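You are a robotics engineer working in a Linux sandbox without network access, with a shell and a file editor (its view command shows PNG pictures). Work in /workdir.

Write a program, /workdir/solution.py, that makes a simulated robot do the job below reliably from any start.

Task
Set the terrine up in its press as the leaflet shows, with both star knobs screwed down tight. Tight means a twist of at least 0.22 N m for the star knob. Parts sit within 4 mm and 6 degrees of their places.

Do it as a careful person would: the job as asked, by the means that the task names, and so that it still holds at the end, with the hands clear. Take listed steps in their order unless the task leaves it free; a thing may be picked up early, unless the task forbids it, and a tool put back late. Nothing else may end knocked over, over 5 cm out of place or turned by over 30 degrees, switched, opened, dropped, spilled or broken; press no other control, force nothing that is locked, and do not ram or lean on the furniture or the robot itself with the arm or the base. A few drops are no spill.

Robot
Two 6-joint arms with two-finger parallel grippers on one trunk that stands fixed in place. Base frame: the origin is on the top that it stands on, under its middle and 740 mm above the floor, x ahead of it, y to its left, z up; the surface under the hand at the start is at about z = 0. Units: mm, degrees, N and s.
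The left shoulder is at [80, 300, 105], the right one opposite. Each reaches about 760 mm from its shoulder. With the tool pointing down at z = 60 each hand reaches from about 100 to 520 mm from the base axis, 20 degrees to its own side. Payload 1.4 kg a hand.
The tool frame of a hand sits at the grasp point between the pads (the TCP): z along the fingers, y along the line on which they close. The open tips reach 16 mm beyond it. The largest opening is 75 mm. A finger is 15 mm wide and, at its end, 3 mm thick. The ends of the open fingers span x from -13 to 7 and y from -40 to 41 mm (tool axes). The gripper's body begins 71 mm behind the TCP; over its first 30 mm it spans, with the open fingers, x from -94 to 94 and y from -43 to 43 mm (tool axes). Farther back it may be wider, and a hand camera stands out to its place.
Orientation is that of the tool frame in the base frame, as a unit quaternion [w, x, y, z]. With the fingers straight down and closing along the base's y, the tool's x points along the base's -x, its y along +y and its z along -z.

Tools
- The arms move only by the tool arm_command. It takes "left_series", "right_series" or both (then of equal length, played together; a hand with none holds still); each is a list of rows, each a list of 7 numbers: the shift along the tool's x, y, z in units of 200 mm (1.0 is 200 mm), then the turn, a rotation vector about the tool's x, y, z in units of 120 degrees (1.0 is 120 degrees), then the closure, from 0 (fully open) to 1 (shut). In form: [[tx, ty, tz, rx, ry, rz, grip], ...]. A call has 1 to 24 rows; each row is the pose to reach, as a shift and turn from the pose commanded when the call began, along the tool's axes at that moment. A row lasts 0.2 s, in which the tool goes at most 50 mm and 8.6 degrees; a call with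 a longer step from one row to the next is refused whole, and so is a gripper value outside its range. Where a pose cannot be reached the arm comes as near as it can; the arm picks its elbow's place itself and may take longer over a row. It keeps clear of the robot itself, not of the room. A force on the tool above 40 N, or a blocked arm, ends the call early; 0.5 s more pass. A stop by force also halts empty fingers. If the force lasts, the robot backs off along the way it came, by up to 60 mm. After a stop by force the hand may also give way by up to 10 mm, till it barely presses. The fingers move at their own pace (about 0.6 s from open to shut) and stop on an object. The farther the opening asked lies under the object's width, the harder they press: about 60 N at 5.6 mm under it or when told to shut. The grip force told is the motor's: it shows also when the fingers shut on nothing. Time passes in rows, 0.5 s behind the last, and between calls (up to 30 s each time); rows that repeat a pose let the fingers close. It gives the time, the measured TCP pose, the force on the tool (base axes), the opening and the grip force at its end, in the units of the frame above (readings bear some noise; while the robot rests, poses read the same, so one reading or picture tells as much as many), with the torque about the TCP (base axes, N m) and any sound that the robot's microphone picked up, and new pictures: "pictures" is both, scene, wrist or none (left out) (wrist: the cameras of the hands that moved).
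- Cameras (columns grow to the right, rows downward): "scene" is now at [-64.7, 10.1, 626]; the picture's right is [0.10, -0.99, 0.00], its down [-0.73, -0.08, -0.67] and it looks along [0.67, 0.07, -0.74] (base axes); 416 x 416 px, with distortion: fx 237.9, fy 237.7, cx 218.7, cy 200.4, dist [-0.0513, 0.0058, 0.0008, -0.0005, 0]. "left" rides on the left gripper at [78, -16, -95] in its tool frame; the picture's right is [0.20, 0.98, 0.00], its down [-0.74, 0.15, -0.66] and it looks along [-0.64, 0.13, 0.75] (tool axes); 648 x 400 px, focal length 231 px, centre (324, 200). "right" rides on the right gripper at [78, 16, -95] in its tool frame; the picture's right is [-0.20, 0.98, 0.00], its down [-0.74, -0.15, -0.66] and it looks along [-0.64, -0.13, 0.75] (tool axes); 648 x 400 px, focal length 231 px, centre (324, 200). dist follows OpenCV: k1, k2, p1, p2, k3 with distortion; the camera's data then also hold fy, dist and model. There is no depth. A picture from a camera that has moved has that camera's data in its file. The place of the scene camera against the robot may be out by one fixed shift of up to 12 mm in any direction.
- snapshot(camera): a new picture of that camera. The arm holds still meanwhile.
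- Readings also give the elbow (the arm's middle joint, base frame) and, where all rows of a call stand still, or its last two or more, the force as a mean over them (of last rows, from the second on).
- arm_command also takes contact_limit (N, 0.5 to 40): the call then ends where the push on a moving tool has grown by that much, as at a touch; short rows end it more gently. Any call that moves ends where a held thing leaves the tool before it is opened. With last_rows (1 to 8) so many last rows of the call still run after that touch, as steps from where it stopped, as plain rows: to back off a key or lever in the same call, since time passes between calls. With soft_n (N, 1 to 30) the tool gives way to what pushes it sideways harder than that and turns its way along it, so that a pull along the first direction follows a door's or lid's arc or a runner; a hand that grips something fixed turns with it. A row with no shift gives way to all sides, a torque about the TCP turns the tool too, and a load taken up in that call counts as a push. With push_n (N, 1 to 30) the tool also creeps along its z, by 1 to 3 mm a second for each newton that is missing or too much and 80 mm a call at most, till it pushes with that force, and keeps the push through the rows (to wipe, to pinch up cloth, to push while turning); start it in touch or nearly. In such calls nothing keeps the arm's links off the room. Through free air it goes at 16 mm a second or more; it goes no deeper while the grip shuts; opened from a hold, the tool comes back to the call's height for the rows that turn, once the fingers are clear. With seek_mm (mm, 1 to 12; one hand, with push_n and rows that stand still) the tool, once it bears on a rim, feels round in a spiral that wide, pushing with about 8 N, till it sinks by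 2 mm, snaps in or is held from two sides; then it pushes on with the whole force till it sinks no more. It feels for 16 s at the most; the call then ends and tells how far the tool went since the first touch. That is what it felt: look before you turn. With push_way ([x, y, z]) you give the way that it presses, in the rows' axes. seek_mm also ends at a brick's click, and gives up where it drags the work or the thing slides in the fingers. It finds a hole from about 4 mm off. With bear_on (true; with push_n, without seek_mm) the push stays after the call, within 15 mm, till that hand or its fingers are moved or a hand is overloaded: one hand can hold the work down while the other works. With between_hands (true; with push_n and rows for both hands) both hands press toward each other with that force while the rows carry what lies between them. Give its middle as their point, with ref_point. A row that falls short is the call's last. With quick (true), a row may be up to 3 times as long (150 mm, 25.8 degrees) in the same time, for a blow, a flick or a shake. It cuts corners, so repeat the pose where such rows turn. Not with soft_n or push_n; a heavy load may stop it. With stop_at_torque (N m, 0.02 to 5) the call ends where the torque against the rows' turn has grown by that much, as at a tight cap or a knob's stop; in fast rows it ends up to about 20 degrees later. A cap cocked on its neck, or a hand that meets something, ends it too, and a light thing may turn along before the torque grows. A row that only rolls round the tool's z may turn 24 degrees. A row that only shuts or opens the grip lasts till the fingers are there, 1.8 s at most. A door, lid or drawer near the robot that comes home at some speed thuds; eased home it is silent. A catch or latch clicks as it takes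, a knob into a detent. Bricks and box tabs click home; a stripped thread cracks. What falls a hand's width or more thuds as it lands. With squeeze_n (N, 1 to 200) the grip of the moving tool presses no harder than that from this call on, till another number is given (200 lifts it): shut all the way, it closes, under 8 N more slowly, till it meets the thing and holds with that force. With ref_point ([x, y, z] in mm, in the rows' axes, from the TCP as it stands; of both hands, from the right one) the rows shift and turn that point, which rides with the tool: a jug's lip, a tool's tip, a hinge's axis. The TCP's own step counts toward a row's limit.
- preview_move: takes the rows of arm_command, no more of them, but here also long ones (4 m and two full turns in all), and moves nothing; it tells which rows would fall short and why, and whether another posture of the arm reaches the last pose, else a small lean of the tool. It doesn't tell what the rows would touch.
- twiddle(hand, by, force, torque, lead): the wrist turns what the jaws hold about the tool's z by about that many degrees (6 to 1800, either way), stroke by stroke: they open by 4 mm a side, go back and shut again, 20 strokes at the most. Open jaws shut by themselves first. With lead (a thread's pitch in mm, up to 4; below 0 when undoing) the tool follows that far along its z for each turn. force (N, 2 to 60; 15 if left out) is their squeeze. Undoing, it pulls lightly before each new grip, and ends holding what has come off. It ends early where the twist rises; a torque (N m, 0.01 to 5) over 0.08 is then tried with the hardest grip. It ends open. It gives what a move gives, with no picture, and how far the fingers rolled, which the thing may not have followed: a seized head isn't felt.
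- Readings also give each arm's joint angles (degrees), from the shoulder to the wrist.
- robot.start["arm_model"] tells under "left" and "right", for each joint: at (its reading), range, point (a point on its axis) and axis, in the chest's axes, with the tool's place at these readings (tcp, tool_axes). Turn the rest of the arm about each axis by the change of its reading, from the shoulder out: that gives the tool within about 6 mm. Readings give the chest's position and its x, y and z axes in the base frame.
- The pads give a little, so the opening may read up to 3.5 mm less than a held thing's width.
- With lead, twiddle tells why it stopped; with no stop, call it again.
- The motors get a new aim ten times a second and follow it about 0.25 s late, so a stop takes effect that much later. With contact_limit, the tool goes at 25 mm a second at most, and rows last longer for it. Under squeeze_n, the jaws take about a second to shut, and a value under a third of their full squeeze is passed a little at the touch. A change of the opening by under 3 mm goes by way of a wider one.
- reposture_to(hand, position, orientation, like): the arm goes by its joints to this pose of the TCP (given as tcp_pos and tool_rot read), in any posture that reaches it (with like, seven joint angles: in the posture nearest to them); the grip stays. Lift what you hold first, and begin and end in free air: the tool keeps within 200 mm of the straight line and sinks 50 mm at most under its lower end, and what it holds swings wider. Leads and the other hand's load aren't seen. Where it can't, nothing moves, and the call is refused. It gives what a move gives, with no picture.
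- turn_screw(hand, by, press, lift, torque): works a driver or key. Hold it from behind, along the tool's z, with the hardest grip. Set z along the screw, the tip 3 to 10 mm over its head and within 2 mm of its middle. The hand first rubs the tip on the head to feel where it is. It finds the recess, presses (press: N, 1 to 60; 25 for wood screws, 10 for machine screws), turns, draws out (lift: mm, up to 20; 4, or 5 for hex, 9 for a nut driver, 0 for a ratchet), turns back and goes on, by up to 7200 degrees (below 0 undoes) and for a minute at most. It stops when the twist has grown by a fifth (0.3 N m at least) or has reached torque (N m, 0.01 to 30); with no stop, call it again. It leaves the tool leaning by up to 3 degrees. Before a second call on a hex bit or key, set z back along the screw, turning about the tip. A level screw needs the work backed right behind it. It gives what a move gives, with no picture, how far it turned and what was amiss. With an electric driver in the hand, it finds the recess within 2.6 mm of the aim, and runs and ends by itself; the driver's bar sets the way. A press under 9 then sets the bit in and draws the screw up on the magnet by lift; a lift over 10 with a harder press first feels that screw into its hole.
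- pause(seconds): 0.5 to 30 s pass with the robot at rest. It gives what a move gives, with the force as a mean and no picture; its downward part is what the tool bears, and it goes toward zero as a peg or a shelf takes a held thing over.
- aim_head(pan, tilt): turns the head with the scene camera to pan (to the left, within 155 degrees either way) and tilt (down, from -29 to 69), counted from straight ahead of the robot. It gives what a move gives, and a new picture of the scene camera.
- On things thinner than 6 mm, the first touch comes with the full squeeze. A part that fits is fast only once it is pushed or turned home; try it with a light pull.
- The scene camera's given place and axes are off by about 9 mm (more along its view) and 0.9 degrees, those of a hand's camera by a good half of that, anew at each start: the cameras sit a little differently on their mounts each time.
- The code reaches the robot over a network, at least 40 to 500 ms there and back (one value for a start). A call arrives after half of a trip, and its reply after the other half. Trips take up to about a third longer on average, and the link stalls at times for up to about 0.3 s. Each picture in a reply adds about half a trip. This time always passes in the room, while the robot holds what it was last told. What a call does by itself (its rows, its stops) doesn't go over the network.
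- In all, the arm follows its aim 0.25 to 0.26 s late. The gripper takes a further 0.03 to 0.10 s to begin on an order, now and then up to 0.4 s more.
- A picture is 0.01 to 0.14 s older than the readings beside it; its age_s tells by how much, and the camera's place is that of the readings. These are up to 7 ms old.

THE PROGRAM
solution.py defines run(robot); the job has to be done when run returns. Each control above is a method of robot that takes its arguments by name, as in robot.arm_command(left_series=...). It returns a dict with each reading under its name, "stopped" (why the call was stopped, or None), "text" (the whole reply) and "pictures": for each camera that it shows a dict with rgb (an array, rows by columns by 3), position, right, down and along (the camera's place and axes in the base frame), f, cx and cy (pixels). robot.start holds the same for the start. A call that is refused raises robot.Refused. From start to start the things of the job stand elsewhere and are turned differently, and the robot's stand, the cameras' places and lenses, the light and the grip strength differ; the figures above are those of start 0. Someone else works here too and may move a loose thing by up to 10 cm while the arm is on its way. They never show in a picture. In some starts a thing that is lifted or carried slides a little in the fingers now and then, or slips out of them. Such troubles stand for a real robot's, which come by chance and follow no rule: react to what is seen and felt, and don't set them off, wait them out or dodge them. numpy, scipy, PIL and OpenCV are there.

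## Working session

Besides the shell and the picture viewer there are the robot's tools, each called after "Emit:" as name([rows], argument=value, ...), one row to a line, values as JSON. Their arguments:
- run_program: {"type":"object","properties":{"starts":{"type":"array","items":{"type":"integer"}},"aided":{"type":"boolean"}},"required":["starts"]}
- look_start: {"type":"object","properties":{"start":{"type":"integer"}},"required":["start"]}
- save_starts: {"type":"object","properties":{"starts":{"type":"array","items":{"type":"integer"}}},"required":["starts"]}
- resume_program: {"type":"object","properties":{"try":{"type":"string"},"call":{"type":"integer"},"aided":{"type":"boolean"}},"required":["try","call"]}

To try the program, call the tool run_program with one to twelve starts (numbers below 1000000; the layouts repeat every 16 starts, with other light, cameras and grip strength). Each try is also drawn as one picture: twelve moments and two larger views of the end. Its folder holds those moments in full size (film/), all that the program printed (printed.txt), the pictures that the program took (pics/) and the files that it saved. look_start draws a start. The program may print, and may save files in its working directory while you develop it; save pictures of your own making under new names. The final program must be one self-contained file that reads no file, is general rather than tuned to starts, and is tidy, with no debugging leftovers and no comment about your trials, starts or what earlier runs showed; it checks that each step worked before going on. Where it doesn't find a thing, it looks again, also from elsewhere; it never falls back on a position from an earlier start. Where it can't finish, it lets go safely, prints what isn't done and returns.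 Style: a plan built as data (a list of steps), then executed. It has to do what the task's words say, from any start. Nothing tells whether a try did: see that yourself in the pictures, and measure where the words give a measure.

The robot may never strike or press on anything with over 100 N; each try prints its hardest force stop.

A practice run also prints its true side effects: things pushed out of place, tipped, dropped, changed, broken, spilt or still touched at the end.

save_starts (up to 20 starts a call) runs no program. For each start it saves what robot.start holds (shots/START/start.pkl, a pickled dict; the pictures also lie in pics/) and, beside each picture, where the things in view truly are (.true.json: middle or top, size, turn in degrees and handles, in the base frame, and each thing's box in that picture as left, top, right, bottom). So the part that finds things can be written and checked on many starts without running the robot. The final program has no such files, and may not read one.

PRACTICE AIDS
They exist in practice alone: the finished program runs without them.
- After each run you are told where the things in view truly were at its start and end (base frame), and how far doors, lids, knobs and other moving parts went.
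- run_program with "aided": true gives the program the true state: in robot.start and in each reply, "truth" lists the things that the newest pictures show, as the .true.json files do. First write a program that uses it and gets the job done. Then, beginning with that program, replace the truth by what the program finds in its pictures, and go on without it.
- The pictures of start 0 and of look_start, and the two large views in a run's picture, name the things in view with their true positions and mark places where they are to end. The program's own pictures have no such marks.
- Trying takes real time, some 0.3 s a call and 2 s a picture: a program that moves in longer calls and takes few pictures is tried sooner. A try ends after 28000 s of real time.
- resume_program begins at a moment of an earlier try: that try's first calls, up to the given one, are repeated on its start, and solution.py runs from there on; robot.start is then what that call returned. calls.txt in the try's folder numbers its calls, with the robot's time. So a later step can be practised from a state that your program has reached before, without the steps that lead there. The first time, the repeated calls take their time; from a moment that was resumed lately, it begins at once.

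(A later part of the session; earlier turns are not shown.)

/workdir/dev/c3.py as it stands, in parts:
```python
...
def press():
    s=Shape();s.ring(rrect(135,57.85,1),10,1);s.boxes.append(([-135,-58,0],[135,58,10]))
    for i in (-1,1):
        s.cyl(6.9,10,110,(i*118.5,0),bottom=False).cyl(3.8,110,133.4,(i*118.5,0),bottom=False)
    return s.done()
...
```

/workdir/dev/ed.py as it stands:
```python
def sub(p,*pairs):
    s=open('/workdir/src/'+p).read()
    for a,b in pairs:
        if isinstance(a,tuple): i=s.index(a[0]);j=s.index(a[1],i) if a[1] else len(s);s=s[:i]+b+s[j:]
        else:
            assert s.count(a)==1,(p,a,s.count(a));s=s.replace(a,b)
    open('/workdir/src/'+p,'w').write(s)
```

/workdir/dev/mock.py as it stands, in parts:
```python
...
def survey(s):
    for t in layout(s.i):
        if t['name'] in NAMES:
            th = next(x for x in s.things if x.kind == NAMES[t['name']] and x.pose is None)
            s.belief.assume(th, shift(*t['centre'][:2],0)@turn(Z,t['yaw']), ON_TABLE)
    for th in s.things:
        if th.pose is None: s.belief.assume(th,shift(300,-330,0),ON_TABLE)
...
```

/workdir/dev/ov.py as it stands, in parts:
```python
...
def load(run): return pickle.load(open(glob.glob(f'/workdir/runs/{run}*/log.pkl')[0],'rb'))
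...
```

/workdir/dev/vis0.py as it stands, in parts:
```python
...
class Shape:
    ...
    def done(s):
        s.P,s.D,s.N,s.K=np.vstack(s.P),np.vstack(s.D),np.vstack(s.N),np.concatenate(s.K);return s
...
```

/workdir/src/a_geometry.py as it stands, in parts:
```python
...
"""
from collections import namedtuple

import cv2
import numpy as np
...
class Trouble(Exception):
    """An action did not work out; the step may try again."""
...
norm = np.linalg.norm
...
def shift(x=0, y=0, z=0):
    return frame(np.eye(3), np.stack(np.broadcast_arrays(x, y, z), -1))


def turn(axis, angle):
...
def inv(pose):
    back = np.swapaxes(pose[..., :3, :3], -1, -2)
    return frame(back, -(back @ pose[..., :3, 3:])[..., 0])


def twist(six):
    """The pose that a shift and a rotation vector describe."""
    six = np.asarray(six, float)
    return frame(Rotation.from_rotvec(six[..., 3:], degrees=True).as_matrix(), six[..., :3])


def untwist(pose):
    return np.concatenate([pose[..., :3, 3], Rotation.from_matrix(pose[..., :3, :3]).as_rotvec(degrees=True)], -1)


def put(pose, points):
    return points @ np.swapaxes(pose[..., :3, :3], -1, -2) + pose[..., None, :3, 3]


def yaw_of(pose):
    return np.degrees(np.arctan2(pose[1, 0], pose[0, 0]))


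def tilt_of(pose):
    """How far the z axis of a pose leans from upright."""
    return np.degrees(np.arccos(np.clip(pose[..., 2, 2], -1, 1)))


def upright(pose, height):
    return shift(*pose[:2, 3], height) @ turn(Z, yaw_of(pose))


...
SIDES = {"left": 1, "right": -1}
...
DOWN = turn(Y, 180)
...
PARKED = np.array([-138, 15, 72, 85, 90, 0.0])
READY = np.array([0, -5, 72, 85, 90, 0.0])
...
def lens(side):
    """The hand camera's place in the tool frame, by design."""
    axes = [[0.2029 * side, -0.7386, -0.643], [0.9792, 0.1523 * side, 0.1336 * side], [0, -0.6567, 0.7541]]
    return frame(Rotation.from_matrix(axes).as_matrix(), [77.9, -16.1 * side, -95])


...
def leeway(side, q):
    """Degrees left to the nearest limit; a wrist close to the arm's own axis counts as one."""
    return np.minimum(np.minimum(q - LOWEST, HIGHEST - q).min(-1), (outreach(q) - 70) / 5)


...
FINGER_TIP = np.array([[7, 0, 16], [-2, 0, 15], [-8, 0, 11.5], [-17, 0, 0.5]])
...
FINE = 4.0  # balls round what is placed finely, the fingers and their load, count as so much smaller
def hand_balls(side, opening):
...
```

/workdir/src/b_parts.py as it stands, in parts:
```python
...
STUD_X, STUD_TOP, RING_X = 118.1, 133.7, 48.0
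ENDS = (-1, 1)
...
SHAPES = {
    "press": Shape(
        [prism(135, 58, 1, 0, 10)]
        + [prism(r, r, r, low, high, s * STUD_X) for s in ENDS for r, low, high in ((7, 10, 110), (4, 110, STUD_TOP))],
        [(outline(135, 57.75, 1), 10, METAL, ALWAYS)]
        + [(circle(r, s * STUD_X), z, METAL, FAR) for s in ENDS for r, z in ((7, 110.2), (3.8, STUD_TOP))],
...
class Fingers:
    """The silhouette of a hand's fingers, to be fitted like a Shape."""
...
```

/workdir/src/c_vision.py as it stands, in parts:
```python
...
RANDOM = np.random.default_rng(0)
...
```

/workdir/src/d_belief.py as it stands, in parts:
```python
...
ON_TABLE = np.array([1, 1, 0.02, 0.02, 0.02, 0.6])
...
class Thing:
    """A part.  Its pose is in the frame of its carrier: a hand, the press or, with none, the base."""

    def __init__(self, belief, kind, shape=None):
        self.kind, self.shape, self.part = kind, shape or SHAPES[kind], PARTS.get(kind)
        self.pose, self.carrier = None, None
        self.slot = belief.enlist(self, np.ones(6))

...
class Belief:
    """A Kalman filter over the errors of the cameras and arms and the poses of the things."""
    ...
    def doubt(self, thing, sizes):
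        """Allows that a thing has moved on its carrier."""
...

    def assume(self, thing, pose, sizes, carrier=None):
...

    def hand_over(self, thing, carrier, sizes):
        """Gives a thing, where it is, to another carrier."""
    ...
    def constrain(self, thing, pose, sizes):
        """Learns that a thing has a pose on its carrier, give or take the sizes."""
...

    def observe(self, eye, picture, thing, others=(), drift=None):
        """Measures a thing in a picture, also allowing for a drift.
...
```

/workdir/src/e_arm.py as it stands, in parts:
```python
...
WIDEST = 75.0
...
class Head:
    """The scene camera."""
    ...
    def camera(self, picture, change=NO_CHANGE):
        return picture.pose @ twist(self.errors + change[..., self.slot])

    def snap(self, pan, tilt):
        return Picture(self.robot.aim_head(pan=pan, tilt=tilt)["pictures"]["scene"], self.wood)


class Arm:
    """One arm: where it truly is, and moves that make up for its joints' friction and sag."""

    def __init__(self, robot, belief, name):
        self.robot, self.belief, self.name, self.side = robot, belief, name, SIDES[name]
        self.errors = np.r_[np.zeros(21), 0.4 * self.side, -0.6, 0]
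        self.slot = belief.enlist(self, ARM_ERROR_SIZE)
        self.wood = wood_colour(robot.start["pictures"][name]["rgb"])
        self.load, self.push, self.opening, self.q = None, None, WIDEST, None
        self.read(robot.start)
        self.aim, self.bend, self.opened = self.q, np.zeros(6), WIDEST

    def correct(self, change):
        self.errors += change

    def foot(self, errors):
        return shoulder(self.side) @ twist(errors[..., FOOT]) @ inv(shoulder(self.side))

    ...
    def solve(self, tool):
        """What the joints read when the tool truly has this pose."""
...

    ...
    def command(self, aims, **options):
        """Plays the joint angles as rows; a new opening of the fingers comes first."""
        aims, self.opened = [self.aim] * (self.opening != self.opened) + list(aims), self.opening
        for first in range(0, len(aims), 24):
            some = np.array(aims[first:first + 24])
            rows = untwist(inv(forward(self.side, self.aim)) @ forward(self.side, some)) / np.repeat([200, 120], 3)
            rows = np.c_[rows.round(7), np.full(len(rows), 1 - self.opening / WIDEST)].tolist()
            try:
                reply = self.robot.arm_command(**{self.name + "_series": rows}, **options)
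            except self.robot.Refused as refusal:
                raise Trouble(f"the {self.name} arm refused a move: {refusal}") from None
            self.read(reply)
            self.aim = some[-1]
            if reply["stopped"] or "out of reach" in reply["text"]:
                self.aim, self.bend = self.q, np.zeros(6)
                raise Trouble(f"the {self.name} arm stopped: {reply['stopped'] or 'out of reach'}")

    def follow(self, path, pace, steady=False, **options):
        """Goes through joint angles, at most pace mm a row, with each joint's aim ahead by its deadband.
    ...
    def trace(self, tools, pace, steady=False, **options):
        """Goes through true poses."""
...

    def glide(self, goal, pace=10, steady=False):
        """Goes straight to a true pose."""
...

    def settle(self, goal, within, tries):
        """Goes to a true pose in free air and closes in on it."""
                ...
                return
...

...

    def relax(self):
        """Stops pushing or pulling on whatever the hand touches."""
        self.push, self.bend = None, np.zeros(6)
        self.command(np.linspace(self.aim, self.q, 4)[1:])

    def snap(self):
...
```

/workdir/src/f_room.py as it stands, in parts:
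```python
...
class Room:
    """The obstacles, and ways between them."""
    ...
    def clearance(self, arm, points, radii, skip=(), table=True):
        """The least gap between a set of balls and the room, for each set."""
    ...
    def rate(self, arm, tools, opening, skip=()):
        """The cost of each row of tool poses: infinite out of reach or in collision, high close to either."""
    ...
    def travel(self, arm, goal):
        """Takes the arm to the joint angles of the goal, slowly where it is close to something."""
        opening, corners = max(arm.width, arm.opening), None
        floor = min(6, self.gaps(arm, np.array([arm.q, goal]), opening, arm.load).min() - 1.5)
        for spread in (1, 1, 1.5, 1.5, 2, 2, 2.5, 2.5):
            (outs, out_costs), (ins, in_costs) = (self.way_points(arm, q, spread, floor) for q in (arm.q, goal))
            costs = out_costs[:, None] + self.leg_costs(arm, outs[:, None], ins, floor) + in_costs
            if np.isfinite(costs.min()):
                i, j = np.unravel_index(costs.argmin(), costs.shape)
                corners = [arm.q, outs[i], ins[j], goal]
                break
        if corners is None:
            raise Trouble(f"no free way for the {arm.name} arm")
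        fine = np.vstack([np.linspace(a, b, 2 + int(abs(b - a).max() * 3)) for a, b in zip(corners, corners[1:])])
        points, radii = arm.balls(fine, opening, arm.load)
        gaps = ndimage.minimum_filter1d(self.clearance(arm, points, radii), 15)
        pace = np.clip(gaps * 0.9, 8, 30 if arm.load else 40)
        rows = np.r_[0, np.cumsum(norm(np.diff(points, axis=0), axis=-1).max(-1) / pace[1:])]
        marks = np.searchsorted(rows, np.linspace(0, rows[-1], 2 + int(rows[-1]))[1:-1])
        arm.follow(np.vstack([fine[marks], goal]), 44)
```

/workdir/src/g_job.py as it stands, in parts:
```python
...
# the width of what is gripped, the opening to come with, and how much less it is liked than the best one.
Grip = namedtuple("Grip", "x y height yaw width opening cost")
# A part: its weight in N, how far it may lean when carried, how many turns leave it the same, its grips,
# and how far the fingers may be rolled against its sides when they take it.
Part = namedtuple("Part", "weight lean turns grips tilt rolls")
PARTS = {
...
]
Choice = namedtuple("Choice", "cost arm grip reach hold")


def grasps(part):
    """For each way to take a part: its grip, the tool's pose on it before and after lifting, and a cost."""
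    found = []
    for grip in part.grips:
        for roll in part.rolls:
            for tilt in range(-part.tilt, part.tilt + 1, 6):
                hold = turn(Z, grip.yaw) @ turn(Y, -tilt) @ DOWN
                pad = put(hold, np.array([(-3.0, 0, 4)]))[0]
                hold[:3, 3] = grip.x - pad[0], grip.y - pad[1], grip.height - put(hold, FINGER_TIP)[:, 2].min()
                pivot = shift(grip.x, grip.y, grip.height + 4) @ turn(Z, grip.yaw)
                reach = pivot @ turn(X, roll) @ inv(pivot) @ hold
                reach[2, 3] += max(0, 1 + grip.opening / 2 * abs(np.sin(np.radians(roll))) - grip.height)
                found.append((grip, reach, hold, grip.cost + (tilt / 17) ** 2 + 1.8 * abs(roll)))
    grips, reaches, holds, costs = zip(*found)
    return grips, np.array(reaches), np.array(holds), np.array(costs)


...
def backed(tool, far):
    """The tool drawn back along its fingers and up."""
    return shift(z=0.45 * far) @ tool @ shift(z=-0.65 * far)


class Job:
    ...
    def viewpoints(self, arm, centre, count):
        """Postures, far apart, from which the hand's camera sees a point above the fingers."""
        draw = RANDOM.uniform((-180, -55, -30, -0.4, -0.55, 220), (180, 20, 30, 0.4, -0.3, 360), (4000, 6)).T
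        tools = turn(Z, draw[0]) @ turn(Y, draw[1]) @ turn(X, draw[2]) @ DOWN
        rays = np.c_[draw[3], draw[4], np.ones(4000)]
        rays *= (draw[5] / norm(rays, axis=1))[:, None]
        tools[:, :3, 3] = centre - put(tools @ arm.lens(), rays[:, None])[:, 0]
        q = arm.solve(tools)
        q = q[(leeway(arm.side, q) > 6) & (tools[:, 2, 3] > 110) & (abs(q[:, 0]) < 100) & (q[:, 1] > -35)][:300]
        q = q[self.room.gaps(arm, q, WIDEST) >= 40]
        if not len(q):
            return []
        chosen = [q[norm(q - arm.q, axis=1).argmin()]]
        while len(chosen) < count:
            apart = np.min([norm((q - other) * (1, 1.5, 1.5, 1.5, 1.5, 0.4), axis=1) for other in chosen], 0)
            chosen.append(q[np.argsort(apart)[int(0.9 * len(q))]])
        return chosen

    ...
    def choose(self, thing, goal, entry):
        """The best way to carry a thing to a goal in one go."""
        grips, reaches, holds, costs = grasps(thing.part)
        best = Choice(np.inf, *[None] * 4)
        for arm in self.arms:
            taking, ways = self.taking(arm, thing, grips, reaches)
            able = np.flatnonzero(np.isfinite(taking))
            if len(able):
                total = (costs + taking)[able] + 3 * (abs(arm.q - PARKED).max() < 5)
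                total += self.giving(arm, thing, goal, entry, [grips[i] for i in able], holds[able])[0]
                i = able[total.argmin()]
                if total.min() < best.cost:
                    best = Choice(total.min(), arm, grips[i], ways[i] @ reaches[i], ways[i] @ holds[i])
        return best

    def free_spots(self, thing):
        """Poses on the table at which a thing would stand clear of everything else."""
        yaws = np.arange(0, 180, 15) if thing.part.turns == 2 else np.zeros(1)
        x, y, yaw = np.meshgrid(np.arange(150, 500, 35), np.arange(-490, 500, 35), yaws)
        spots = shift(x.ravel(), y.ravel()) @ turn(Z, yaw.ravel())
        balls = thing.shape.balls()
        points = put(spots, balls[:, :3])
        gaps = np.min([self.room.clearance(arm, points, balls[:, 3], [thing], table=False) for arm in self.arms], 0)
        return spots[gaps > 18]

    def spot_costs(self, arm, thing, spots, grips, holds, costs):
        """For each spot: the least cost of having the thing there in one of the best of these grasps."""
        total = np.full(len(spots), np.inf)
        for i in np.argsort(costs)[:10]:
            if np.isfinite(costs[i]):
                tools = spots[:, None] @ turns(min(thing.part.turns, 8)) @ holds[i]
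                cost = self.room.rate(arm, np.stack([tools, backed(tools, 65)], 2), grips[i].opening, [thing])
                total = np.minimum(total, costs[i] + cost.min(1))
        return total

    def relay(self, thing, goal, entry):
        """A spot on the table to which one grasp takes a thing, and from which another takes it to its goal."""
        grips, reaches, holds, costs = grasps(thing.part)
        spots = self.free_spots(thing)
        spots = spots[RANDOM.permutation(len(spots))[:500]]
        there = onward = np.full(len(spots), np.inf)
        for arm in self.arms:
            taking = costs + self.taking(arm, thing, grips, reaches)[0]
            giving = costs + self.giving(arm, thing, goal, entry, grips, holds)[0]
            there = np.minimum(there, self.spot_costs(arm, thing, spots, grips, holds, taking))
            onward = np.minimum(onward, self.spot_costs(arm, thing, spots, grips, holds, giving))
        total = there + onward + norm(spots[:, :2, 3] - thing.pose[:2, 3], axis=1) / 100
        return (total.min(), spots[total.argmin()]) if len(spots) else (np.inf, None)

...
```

```bash
cd /workdir/src && rm g_job.py && cat > g_planner.py <<'E'


# ---------------------------------------------------------------- choosing how to take a part

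# A grip: the point (x, y) between the pads, the height of the finger tips, the direction of the tool,
# the width of what is gripped, the opening to come with, and how much less it is liked than the best one.
Grip = namedtuple("Grip", "x y height yaw width opening cost")
# A part: its weight in N, how far it may lean when carried, how many turns leave it the same, its grips,
# how far the tool may be tilted, and how far the fingers may be rolled against its sides when they take it.
Part = namedtuple("Part", "weight lean turns grips tilt rolls")
PARTS = {
    "tray": Part(1.0, 15, 2, [Grip(x, s * 41.25, 5.5, 0, 2.5, 28, abs(x) / 4) for s in ENDS for x in (0, -20, 20)],
                 48, (0, -5, 5)),
    "mould": Part(4.6, 10, 2, [Grip(x, 0, 28, 0, 56, 75, abs(x) / 2) for x in (0, -12, 12, -24, 24)],
                  48, (0, -6, 6, -12, 12, -18, 18, -24, 24, -30, 30)),
    "plate": Part(0.8, 20, 2, [Grip(x, 0, 14, 0, 14, 44, abs(x) / 3) for x in (0, -7, 7)]
                  + [Grip(0, 0, 20, 90, 36, 52, 4)], 48, (0, -6, 6, -12, 12)),
    "block": Part(0.2, 30, 24, [Grip(0, 0, 14, 0, 25, 56, 0)], 48, (0,)),
    "bar": Part(2.4, 12, 2, [Grip(0, 0, 1, 0, 28, 46, 0)], 36, (0, -4, 4, -8, 8, -12, 12)),
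    "knob": Part(0.2, 30, 5, [Grip(2, 0, 7, yaw, 40, 68, 0) for yaw in (90, 270)], 42, (0,)),
}
STROKE, FIRST_STROKE = 72, 90  # how far a knob is turned at a time
Grasps = namedtuple("Grasps", "grips reaches holds costs")
Choice = namedtuple("Choice", "cost arm grip reach")
NO_CHOICE = Choice(np.inf, None, None, None)


def turns(count):
    return turn(Z, np.arange(count) * 360 / count)


def backed(tool, far):
    """The tool drawn back along its fingers and up."""
    return shift(z=0.45 * far) @ tool @ shift(z=-0.65 * far)


def grasps(kind):
    """For each way to take a part: its grip, the tool's pose on it before and after lifting, and a cost."""
    part, found = PARTS[kind], []
    for grip, roll, tilt in product(part.grips, part.rolls, range(-part.tilt, part.tilt + 1, 6)):
        hold = turn(Z, grip.yaw) @ turn(Y, -tilt) @ DOWN
        pad = put(hold, np.array([(-3.0, 0, 4)]))[0]
        hold[:3, 3] = grip.x - pad[0], grip.y - pad[1], grip.height - put(hold, FINGER_TIP)[:, 2].min()
        pivot = shift(grip.x, grip.y, grip.height + 4) @ turn(Z, grip.yaw)
        reach = pivot @ turn(X, roll) @ inv(pivot) @ hold
        reach[2, 3] += max(0, 1 + grip.opening / 2 * abs(np.sin(np.radians(roll))) - grip.height)
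        balls = hand_balls(1, grip.opening)
        if (SHAPES[kind].distance(put(reach, balls[:, :3])) - balls[:, 3]).min() > FINE:
            flat_view = max(0, 1 - (hold @ lens(1))[2, 3] / 90)
            found.append((grip, reach, hold, grip.cost + (tilt / 17) ** 2 + 1.8 * abs(roll) + 25 * flat_view))
    grips, *rest = zip(*found)
    return Grasps(grips, *map(np.array, rest))


class Planner:
    """Picks arms, grasps and places to stand."""

    def __init__(self, room, arms):
        self.room, self.arms, self.whim = room, arms, 0.0
        self.grasps = {kind: grasps(kind) for kind in PARTS}

    def viewpoints(self, arm, centre, count):
        """Postures, far apart, from which the hand's camera sees a point above the fingers."""
        draw = RANDOM.uniform((-180, -55, -30, -0.4, -0.55, 220), (180, 20, 30, 0.4, -0.3, 360), (4000, 6)).T
        tools = turn(Z, draw[0]) @ turn(Y, draw[1]) @ turn(X, draw[2]) @ DOWN
        rays = np.c_[draw[3], draw[4], np.ones(4000)]
        rays *= (draw[5] / norm(rays, axis=1))[:, None]
        tools[:, :3, 3] = centre - put(tools @ arm.lens(), rays[:, None])[:, 0]
        q = arm.solve(tools)
        q = q[(leeway(arm.side, q) > 6) & (tools[:, 2, 3] > 110) & (abs(q[:, 0]) < 100) & (q[:, 1] > -35)][:300]
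        q = q[self.room.gaps(arm, q, WIDEST) >= 40] if len(q) else q
        if not len(q):
            return []
        chosen = [q[norm(q - arm.q, axis=1).argmin()]]
        while len(chosen) < count:
            apart = np.min([norm((q - other) * (1, 1.5, 1.5, 1.5, 1.5, 0.4), axis=1) for other in chosen], 0)
            chosen.append(q[np.argsort(apart)[int(0.9 * len(q))]])
        return chosen

    def best_ways(self, arm, thing, ways, stages, openings):
        """For each grasp: its least cost and the turn of the part that gives it.

        Each stage of the move holds tool poses by grasp and turn.
        """
        tools, openings = np.stack(stages, 2), np.array(openings)
        cost = np.empty(tools.shape[:2])
        for opening in set(openings):
            cost[openings == opening] = self.room.rate(arm, tools[openings == opening], opening, [thing])
        cost += RANDOM.uniform(0, self.whim, cost.shape)
        return cost.min(1), ways[cost.argmin(1)]

    def taking(self, arm, thing, grips, reaches):
        ways = turns(thing.part.turns)
        tools = thing.place() @ ways @ reaches[:, None]
        stages = [tools, shift(z=25) @ tools, backed(tools, 65)]
        return self.best_ways(arm, thing, ways, stages, [grip.opening for grip in grips])

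    def giving(self, arm, thing, pose, entry, grips, holds):
        screwed = thing.kind == "knob" and entry > 0
        ways = turns(24 if screwed else thing.part.turns)
        tools = [pose @ turn(Z, -angle) @ ways @ holds[:, None] for angle in range(0, 1 + screwed * FIRST_STROKE, 45)]
        stages = tools + [shift(z=entry + 14) @ tools[0], backed(tools[-1], 40)]
        return self.best_ways(arm, thing, ways, stages, [min(grip.width + 14, WIDEST) for grip in grips])

    def choose(self, thing, goal, entry):
        """The best way to carry a thing to a goal in one go."""
        (grips, reaches, holds, costs), best = self.grasps[thing.kind], NO_CHOICE
        for arm in self.arms:
            taking, ways = self.taking(arm, thing, grips, reaches)
            able = np.flatnonzero(np.isfinite(taking))
            if len(able):
                total = (costs + taking)[able] + 3 * arm.parked
                total += self.giving(arm, thing, goal, entry, [grips[i] for i in able], holds[able])[0]
                i = able[total.argmin()]
                if total.min() < best.cost:
                    best = Choice(total.min(), arm, grips[i], ways[i] @ reaches[i])
        return best

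    def turning(self, knob):
        """The best way to work a knob that is on its stud."""
        (grips, reaches, _, costs), ways, best = self.grasps[knob.kind], turns(knob.part.turns), NO_CHOICE
        tools = [knob.place() @ turn(Z, -share * STROKE) @ ways @ reaches[:, None] for share in (0, 0.5, 1)]
        for arm in self.arms:
            cost, way = self.best_ways(arm, knob, ways, tools + [backed(tools[0], 40)], [56] * len(grips))
            cost += costs + 8 * arm.parked
            i = cost.argmin()
            if cost[i] < best.cost:
                best = Choice(cost[i], arm, grips[i], way[i] @ reaches[i])
        return best

    def free_spots(self, thing):
        """Poses on the table at which a thing would stand clear of everything else."""
        yaws = np.arange(0, 180, 15) if thing.part.turns == 2 else np.zeros(1)
        x, y, yaw = np.meshgrid(np.arange(150, 500, 30), np.arange(-480, 500, 30), yaws)
        spots = shift(x.ravel(), y.ravel()) @ turn(Z, yaw.ravel())
        balls = thing.shape.balls()
        points = put(spots, balls[:, :3])
        gaps = np.min([self.room.clearance(arm, points, balls[:, 3], [thing], table=False) for arm in self.arms], 0)
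        return RANDOM.permutation(spots[gaps > 18])[:500]

    def spot_costs(self, arm, thing, spots, grips, holds, costs):
        """For each spot: the least cost of having the thing there in one of the best of these grasps."""
        total = np.full(len(spots), np.inf)
        for i in np.argsort(costs)[:10]:
            if np.isfinite(costs[i]):
                tools = spots[:, None] @ turns(min(thing.part.turns, 8)) @ holds[i]
                cost = self.room.rate(arm, np.stack([tools, backed(tools, 65)], 2), grips[i].opening, [thing])
                total = np.minimum(total, costs[i] + cost.min(1))
        return total + norm(spots[:, :2, 3] - thing.place()[:2, 3], axis=1) / 200

    def relay(self, thing, goal, entry):
        """A spot on the table to which one grasp takes a thing, and from which another takes it to its goal."""
        (grips, reaches, holds, costs), spots = self.grasps[thing.kind], self.free_spots(thing)
        there = onward = np.full(len(spots), np.inf)
        for arm in self.arms:
            taking = costs + self.taking(arm, thing, grips, reaches)[0]
            giving = costs + self.giving(arm, thing, goal, entry, grips, holds)[0]
            there = np.minimum(there, self.spot_costs(arm, thing, spots, grips, holds, taking))
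            onward = np.minimum(onward, self.spot_costs(arm, thing, spots, grips, holds, giving))
        return min(zip(there + onward, spots), key=lambda pair: pair[0], default=(np.inf, None))

    def resting_place(self, arm, grip):
        """A spot on the table for what an arm holds."""
        spots = self.free_spots(arm.load)
        costs = self.spot_costs(arm, arm.load, spots, [grip], [inv(arm.load.pose)], [0])
        if not np.isfinite(costs).any():
            raise Trouble(f"there is no room to put the {arm.load.kind} down")
        return spots[costs.argmin()]
E
cat > i_job.py <<'E'


# ---------------------------------------------------------------- the job

# A step: what is done with which part; the part beneath it and how much of that one's offset it follows;
# its place on the press; and how far above that place it begins to slide in.
Step = namedtuple("Step", "action kind base follow x height entry")
PLAN = [
    Step("place", "tray", "press", 0, 0, 11, 8),
    Step("place", "mould", "tray", 0.5, 0, 15, 16),
    Step("place", "plate", "mould", 1, 0, 60, 15),
    Step("place", "block", "plate", 0.7, -RING_X, 70, 7.5),
    Step("place", "block", "plate", 0.7, RING_X, 70, 7.5),
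    Step("place", "bar", "press", 0, 0, 110, 24),
    Step("fasten", "knob", "press", 0, -STUD_X, 130, 4),
    Step("fasten", "knob", "press", 0, STUD_X, 130, 4),
]
TRIES = 8
SLIDE = np.array([3, 0.3, 5, 1.5, 6, 1])  # how a part may slide in the fingers
PITCH, TIGHT_HEIGHT = 1.25, 122.0
TIGHT_TORQUE = 0.38  # N m beyond the free-running reading; 0.22 are asked for
LIGHT_SQUEEZE = 10  # N, so that the fingers slip on a knob before they can drag the press round


class Descent:
    """Lowers what an arm holds to a goal; goal() tells the latest idea of that pose."""

    def __init__(self, job, arm, goal, entry):
        self.arm, self.thing, self.goal, self.entry, self.aside = arm, arm.load, goal, entry, np.eye(4)
        cost, ways = job.planner.giving(arm, self.thing, goal(), entry, [job.grip], inv(self.thing.pose)[None])
        if not np.isfinite(cost[0]):
            raise Trouble(f"the {self.thing.kind} cannot be set down as it is held")
        self.way = ways[0]
        self.errors = RANDOM.normal(size=(400, 3)) * (1.6, 1.6, 0.7 * (self.thing.part.turns == 2))
        self.odds = np.ones(len(self.errors))

    def tool(self, height, motion=np.eye(4)):
        return shift(z=height) @ self.goal() @ self.aside @ motion @ self.way @ inv(self.thing.pose)

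    def offset(self):
        return inv(self.goal()) @ self.thing.place() @ inv(self.way)

    def height(self):
        return self.offset()[2, 3]

    def wiggle(self, height):
        phase = np.radians(np.arange(1, 25) * 30)
        size = 4.5 * abs(np.sin(phase / 4)) ** 0.5
        sway = size * np.sin(1.5 * phase) * 30 / max(self.thing.shape.half[0], 75)
        self.arm.trace(self.tool(height, shift(size * np.cos(phase), size * np.sin(phase)) @ turn(Z, sway)), 20)

    def step_aside(self, tried):
        """Aims at where the opening likeliest is, now that it has not been found at this offset."""
        def fits(first, second):
            x, y, yaw = np.moveaxis(abs(first - second), -1, 0)
            return np.maximum(x, y + np.radians(yaw) * self.thing.shape.half[0]) < 1.4

        self.odds[fits(self.errors, np.r_[tried[:2, 3], yaw_of(tried)])] *= 0.1
        x, y, yaw = self.errors[(fits(self.errors[:, None], self.errors) @ self.odds).argmax()]
        self.aside = shift(x, y) @ turn(Z, yaw)

    def sinks(self):
        """Tries to slide the part home, and tells whether it went."""
        arm, inside, home = self.arm, self.entry - 3.5, min(self.entry / 2, 4)
        arm.glide(self.tool(max(self.entry - 7, 0)), 3)
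        self.tried = self.offset()
        if self.height() > inside:
            self.wiggle(self.entry - 5)
        if self.height() > inside + 1:
            return False
        if self.height() > 6:
            arm.glide(self.tool(2), 3)
        arm.push = 1.5
        arm.glide(self.tool(-1), 3)
        if self.height() > home:
            self.wiggle(-1)
        return self.height() < home

    def bites(self):
        """Tries to start a knob on its thread, and tells whether it then withstands a light pull."""
        arm = self.arm
        arm.glide(self.tool(2), 3)
        self.tried, arm.push = self.offset(), 2
        self.wiggle(0)
        arm.trace(self.tool(-1, turn(Z, np.linspace(0, -FIRST_STROKE, 16)[1:])), 30)
        low, arm.push = self.height(), None
        arm.glide(self.tool(low + 6, turn(Z, -FIRST_STROKE)), 3)
        return self.height() < low + 2.5


class Job:
    def __init__(self, robot):
        self.belief = Belief()
        self.head = Head(robot, self.belief)
        self.arms = [Arm(robot, self.belief, name) for name in SIDES]
        self.things = [Thing(self.belief, kind) for kind in ["press"] + [step.kind for step in PLAN]]
        self.press, self.room = self.things[0], Room(self.things)
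        self.planner = Planner(self.room, self.arms)
        self.calibrated, self.seated, self.grip = set(), {}, None

    # ---- looking

    def first(self, kind):
        return next(thing for thing in self.things if thing.kind == kind)

    def look(self, arm, *things):
        """Takes a picture and measures the things in it.  Tells of each whether it is there, or None."""
        picture, seen = arm.snap(), []
        for thing in things:
            others = [other for other in self.things if other is not thing and other.known
                      and norm(other.place()[:2, 3] - thing.place()[:2, 3]) < 330]
            drift = SLIDE if thing.held else ON_TABLE * (2 if thing.carrier else 4 if thing is self.press else 8)
            if thing.held:
                self.belief.doubt(thing, SLIDE / 8)
            seen.append(self.belief.observe(arm, picture, thing, others, drift))
        return seen

    def lose(self, thing):
        thing.pose = thing.carrier = None
        self.seated = {step: other for step, other in self.seated.items() if other is not thing}
        raise Trouble(f"the {thing.kind} is not where it was thought to be")

    def calibrate(self, arm):
        """Learns the camera's mount from the fingers, and the joints' errors from views of the press."""
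        good = 0
        for q in self.planner.viewpoints(arm, self.press.place()[:3, 3] + (0, 0, 30), 7):
            self.room.travel(arm, q)
            if good == 0:
                arm.see_fingers()
            good += self.look(arm, self.press) == [True]
            if good == 4:
                self.calibrated.add(arm)
                return
        self.lose(self.press)

    # ---- moving

    def park(self, arm):
        if not arm.parked:
            self.room.travel(arm, np.r_[arm.q[0], READY[1:]])
            arm.follow([PARKED], 44)

    def call(self, arm):
        """Makes room for an arm and brings it out; the first time, its errors are measured."""
        for other in self.arms:
            if other is not arm:
                self.park(other)
        if arm.parked:
            arm.follow([READY], 44)
        if arm not in self.calibrated:
            self.calibrate(arm)

    def approach(self, thing, choice, far):
        """Brings the open fingers round a thing, measuring it on the way."""
        arm, before = choice.arm, thing.place()
        self.call(arm)
        arm.opening = choice.grip.opening
        self.room.travel(arm, arm.solve(backed(thing.place() @ choice.reach, far)))
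        for stage, distance in enumerate((32, 8)):
            if self.look(arm, thing) != [True]:
                self.lose(thing)
            moved = untwist(inv(before) @ thing.place())
            if stage == 0 and (norm(moved[:3]) > 14 or norm(moved[3:]) > 10):
                raise Trouble(f"the {thing.kind} lies otherwise than was thought")
            arm.glide(backed(thing.place() @ choice.reach, distance))
        arm.settle(thing.place() @ choice.reach, 1.2, 3)

    def take(self, thing, choice):
        """Grips a thing and lifts it."""
        arm, self.grip = choice.arm, choice.grip
        self.approach(thing, choice, 65)
        off = untwist(inv(arm.place()) @ thing.place() @ choice.reach)
        arm.grip(0)
        if abs(arm.width - choice.grip.width + 1) > 4:
            arm.grip(choice.grip.opening)
            self.lose(thing)
        meant = twist(off * (1, 0, 1, 0, 1, 0)) @ inv(choice.hold)
        self.belief.assume(thing, meant, (1.2, 0.4, 1.2, 0.8, 1.2, 0.6), arm)
        arm.load = thing
        arm.glide(shift(z=25) @ arm.place(), 6)
        self.check_load(arm)

    def check_load(self, arm, *marks):
        """Measures the load in the fingers, and the marks beneath it."""
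        *seen, there = self.look(arm, *marks, arm.load)
        if arm.width < self.grip.width - 6 or (there is False and arm.width < 6):
            arm.drop()
            raise Trouble("the part has slipped out of the fingers")
        return seen

    def release(self, arm, carrier):
        """Lets go of the load where it stands and draws back."""
        thing = arm.load
        arm.relax()
        self.belief.hand_over(thing, carrier, (0.8, 0.8, 1.5, 1, 1, 1))
        arm.load = None
        arm.grip(min(arm.width + 15, WIDEST))
        arm.glide(backed(arm.place(), 40), 8)

    def set_down(self, arm, spot):
        """Puts the load on the table."""
        thing, descent = arm.load, Descent(self, arm, lambda: spot, 0)
        self.room.travel(arm, arm.solve(descent.tool(16)))
        self.check_load(arm)
        arm.glide(descent.tool(4), 4)
        arm.push = 1
        arm.glide(descent.tool(-1.5), 3)
        self.release(arm, None)
        self.belief.assume(thing, upright(thing.pose, 0), ON_TABLE * 2)
        self.look(arm, thing)

    def seat(self, step):
        """Where a step's part is to go: its place on the press, or toward where the part beneath has got to."""
        base = self.first(step.base).pose
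        x, y, yaw = step.follow * np.r_[base[:2, 3], (yaw_of(base) + 90) % 180 - 90]
        return self.press.place() @ shift(x, y, step.height) @ turn(Z, yaw) @ shift(step.x)

    def fetch(self, step):
        """Takes a part for a step; if no one grasp will do, it is first moved to where one does."""
        goal = self.seat(step)
        for hop in range(3):
            loose = [thing for thing in self.things
                     if thing.kind == step.kind and thing.known and thing not in self.seated.values()]
            if not loose:
                raise Trouble(f"no {step.kind} is to be seen")
            choice, thing = min(((self.planner.choose(thing, goal, step.entry), thing) for thing in loose),
                                key=lambda pair: pair[0].cost + 30 * (pair[1].carrier is None))
            cost, spot = self.planner.relay(thing, goal, step.entry) if choice.cost > 45 else (np.inf, None)
            if cost < choice.cost - 10 * hop:
                choice = self.planner.choose(thing, spot, 0)
            else:
                spot = None
            if choice.arm:
                self.take(thing, choice)
                if spot is None:
                    return choice.arm
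                self.set_down(choice.arm, spot)
        raise Trouble(f"the {step.kind} cannot be brought to its place")

    def insert(self, arm, step, test):
        """Carries the load to its place and tries it there, each time a little aside, till it passes the test."""
        marks = dict.fromkeys([self.press, self.first(step.base)])
        descent = Descent(self, arm, lambda: self.seat(step), step.entry)
        self.room.travel(arm, arm.solve(descent.tool(step.entry + 14)))
        seen = self.check_load(arm, *marks)
        for attempt in range(8):
            arm.settle(descent.tool(step.entry + 7), 1.5, 2)
            seen += self.check_load(arm, *marks)
            if True not in seen and False in seen:
                self.lose(self.press)
            arm.settle(descent.tool(step.entry + 4), 0.7, 5)
            if test(descent):
                return
            arm.push = None
            arm.glide(shift(z=step.entry + 7 - descent.height()) @ arm.place(), 4)
            descent.step_aside(descent.tried)
        raise Trouble(f"the {step.kind} does not go in")

    def misplacement(self, thing, step):
        """How far a part on the press is beside and above its place, and how far it is turned from it."""
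        offset = shift(-step.x, 0, -step.height) @ thing.pose
        yaw = (yaw_of(offset) + 90) % 180 - 90 if thing.part.turns == 2 else 0
        return norm(offset[:2, 3]), offset[2, 3], np.hypot(yaw, tilt_of(offset))

    # ---- the actions of the plan

    def place(self, step):
        """Sets a part in its place and checks in a picture that it sits there."""
        arm = self.fetch(step)
        thing = arm.load
        self.insert(arm, step, Descent.sinks)
        self.release(arm, self.press)
        if self.look(arm, *dict.fromkeys([self.press, self.first(step.base)]), thing)[-1] is False:
            self.lose(thing)
        beside, above, turned = self.misplacement(thing, step)
        if beside > 3.5 or above > 4 or turned > 5:
            raise Trouble(f"the {step.kind} does not sit well")
        self.belief.constrain(thing, upright(thing.pose, step.height), (9, 9, 0.4, 0.3, 0.3, 9))
        self.seated[step] = thing

    def fasten(self, step):
        """Starts a knob on its stud, if it is not there yet, and screws it tight."""
        if step not in self.seated:
            arm = self.fetch(step)
            self.insert(arm, step, Descent.bites)
            self.seated[step] = knob = arm.load
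            self.release(arm, self.press)
            self.belief.assume(knob, shift(step.x, 0, step.height) @ turn(Z, yaw_of(knob.pose)),
                               (0.4, 0.4, 1, 0.5, 0.5, 4), self.press)
            self.look(arm, self.press, knob)
        self.tighten(self.seated[step])

    def tighten(self, knob):
        """Spins a knob down in a light grip and, when it stops, turns it on in a firm one till it is tight."""
        choice = self.planner.turning(knob)
        if not choice.arm:
            raise Trouble("the knob is out of reach")
        arm, free = choice.arm, []
        self.approach(knob, choice._replace(grip=choice.grip._replace(opening=56)), 40)

        def swing(start, end, opening, **options):
            arm.opening = opening
            angles = np.linspace(start, end, 2 + int(abs(end - start) / 7))[1:]
            arm.trace(knob.place() @ turn(Z, -angles) @ choice.reach, 40, **options)
            return arm.reply[arm.name + "_wrist_torque"][Z]

        for stroke in range(50):
            arm.push = 1.5 if stroke < 4 else None
            torque = swing(0, STROKE, 0, squeeze_n=LIGHT_SQUEEZE)
            arm.push = None
            if abs(arm.width - choice.grip.width) > 5:
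                self.lose(knob)
            knob.pose[2, 3] = max(knob.pose[2, 3] - PITCH * STROKE / 360, TIGHT_HEIGHT)
            idle = np.median(free) if free else 0.1
            free.append(torque)
            if torque > idle + 0.17:
                swing(STROKE, STROKE / 2, 56)
                arm.grip(0)
                for angle in np.arange(STROKE / 2, STROKE, 1.5):
                    if swing(angle, angle + 1.5, 0) > idle + TIGHT_TORQUE:
                        arm.relax()
                        arm.grip(56)
                        arm.glide(backed(arm.place(), 40), 8)
                        return
            swing(STROKE, 0, 56)
        raise Trouble("the knob does not get tight")

    # ---- going through the plan

    def recover(self):
        """Gets the hands free and empty, and looks for whatever is lost."""
        for arm in self.arms:
            if not arm.parked:
                arm.push = None
                if arm.load:
                    arm.glide(shift(z=25) @ arm.place(), 6)
                    self.check_load(arm)
                    self.set_down(arm, self.planner.resting_place(arm, self.grip))
                elif arm.opening < WIDEST:
                    arm.grip(min(max(arm.width + 15, arm.opening), WIDEST))
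                    arm.glide(backed(arm.place(), 30), 8)
        if not all(thing.known for thing in self.things):
            self.survey()

    def attempt(self, step):
        """Carries a step out, trying again after trouble, and tells whether it is done."""
        for attempt in range(TRIES):
            self.planner.whim = 2.0 * attempt
            try:
                if attempt:
                    self.recover()
                getattr(self, step.action)(step)
                return True
            except Trouble as trouble:
                print(f"{step.action} {step.kind}: {trouble}")
        return False

    def run(self):
        for arm in self.arms:
            arm.follow([np.r_[arm.q[0], READY[1:]], PARKED], 44)
        self.survey()
        self.call(min(self.arms, key=lambda arm: abs(self.press.pose[1, 3] - 300 * arm.side)))
        for step in PLAN:
            if not self.attempt(step):
                print("not done", step)
                break
        for arm in self.arms:
            self.park(arm)
E
cd ../dev && python3 - <<'E'
from ed import sub
sub('a_geometry.py',('from collections import namedtuple\n','from collections import namedtuple\nfrom itertools import product\n'))
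sub('g_planner.py',('"cost arm grip reach")\nNO_CHOICE = Choice(np.inf, None, None, None)','"cost arm grip reach hold")\nNO_CHOICE = Choice(np.inf, None, None, None, None)'),
('ways[i] @ reaches[i])\n        return best\n\n    def turning','ways[i] @ reaches[i], ways[i] @ holds[i])\n        return best\n\n    def turning'),
('way[i] @ reaches[i])','way[i] @ reaches[i], None)'))
sub('f_room.py',('ndimage.minimum_filter1d','ndimage.minimum_filter1d'))
sub('e_arm.py',
('''        self.aim, self.bend, self.opened = self.q, np.zeros(6), WIDEST
''','''        self.aim, self.bend, self.opened = self.q, np.zeros(6), WIDEST
        self.fingers = Thing(belief, "fingers")

    @property
    def parked(self):
        return abs(self.q - PARKED).max() < 5
'''),
('''                self.aim, self.bend = self.q, np.zeros(6)
                raise''','''                self.aim, self.bend = self.q, np.zeros(6)
                if "left the tool" in reply["text"]:
                    self.drop()
                raise'''),
('''    def relax(self):''','''    def drop(self):
        """Notes that the load is gone."""
        if self.load:
            self.load.pose = self.load.carrier = None
        self.load = None

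    def relax(self):'''),
('''        return picture
''','''        return picture

    def see_fingers(self):
        """Learns how the camera sits on the hand from a picture of the empty fingers."""
        picture, self.fingers.shape = self.snap(), Fingers(self.side, self.width)
        picture.covered[:] = 0
        self.belief.assume(self.fingers, np.eye(4), (0.2, 0.1, 0.2, 0.1, 0.1, 0.1), self)
        self.belief.observe(self, picture, self.fingers)
'''))
sub('d_belief.py',('def __init__(self, belief, kind, shape=None):','def __init__(self, belief, kind):'),('shape or SHAPES[kind]','SHAPES.get(kind)'))
E
cd /workdir && sed -i 's/\[a-h\]/[a-i]/g' mk.sh && python3 - <<'E'
import pickle,sys
sys.path.insert(0,'/workdir/dev')
for r in ('014_start14','014_start0'):
    L=pickle.load(open(f'/workdir/runs/{r}/log.pkl','rb'))
    print({e['load'][0]:e['w'] for e in L if e['kind']=='move' and e['load']})
E
```

```text
{'tray': 2.3, 'mould': 55.9, 'plate': 13.3, 'block': 23.7, 'bar': 27.3, 'knob': 0.0}
{'tray': 2.2, 'mould': 55.7, 'plate': 35.2, 'block': 23.7, 'bar': 27.2, 'knob': 0.0}
```

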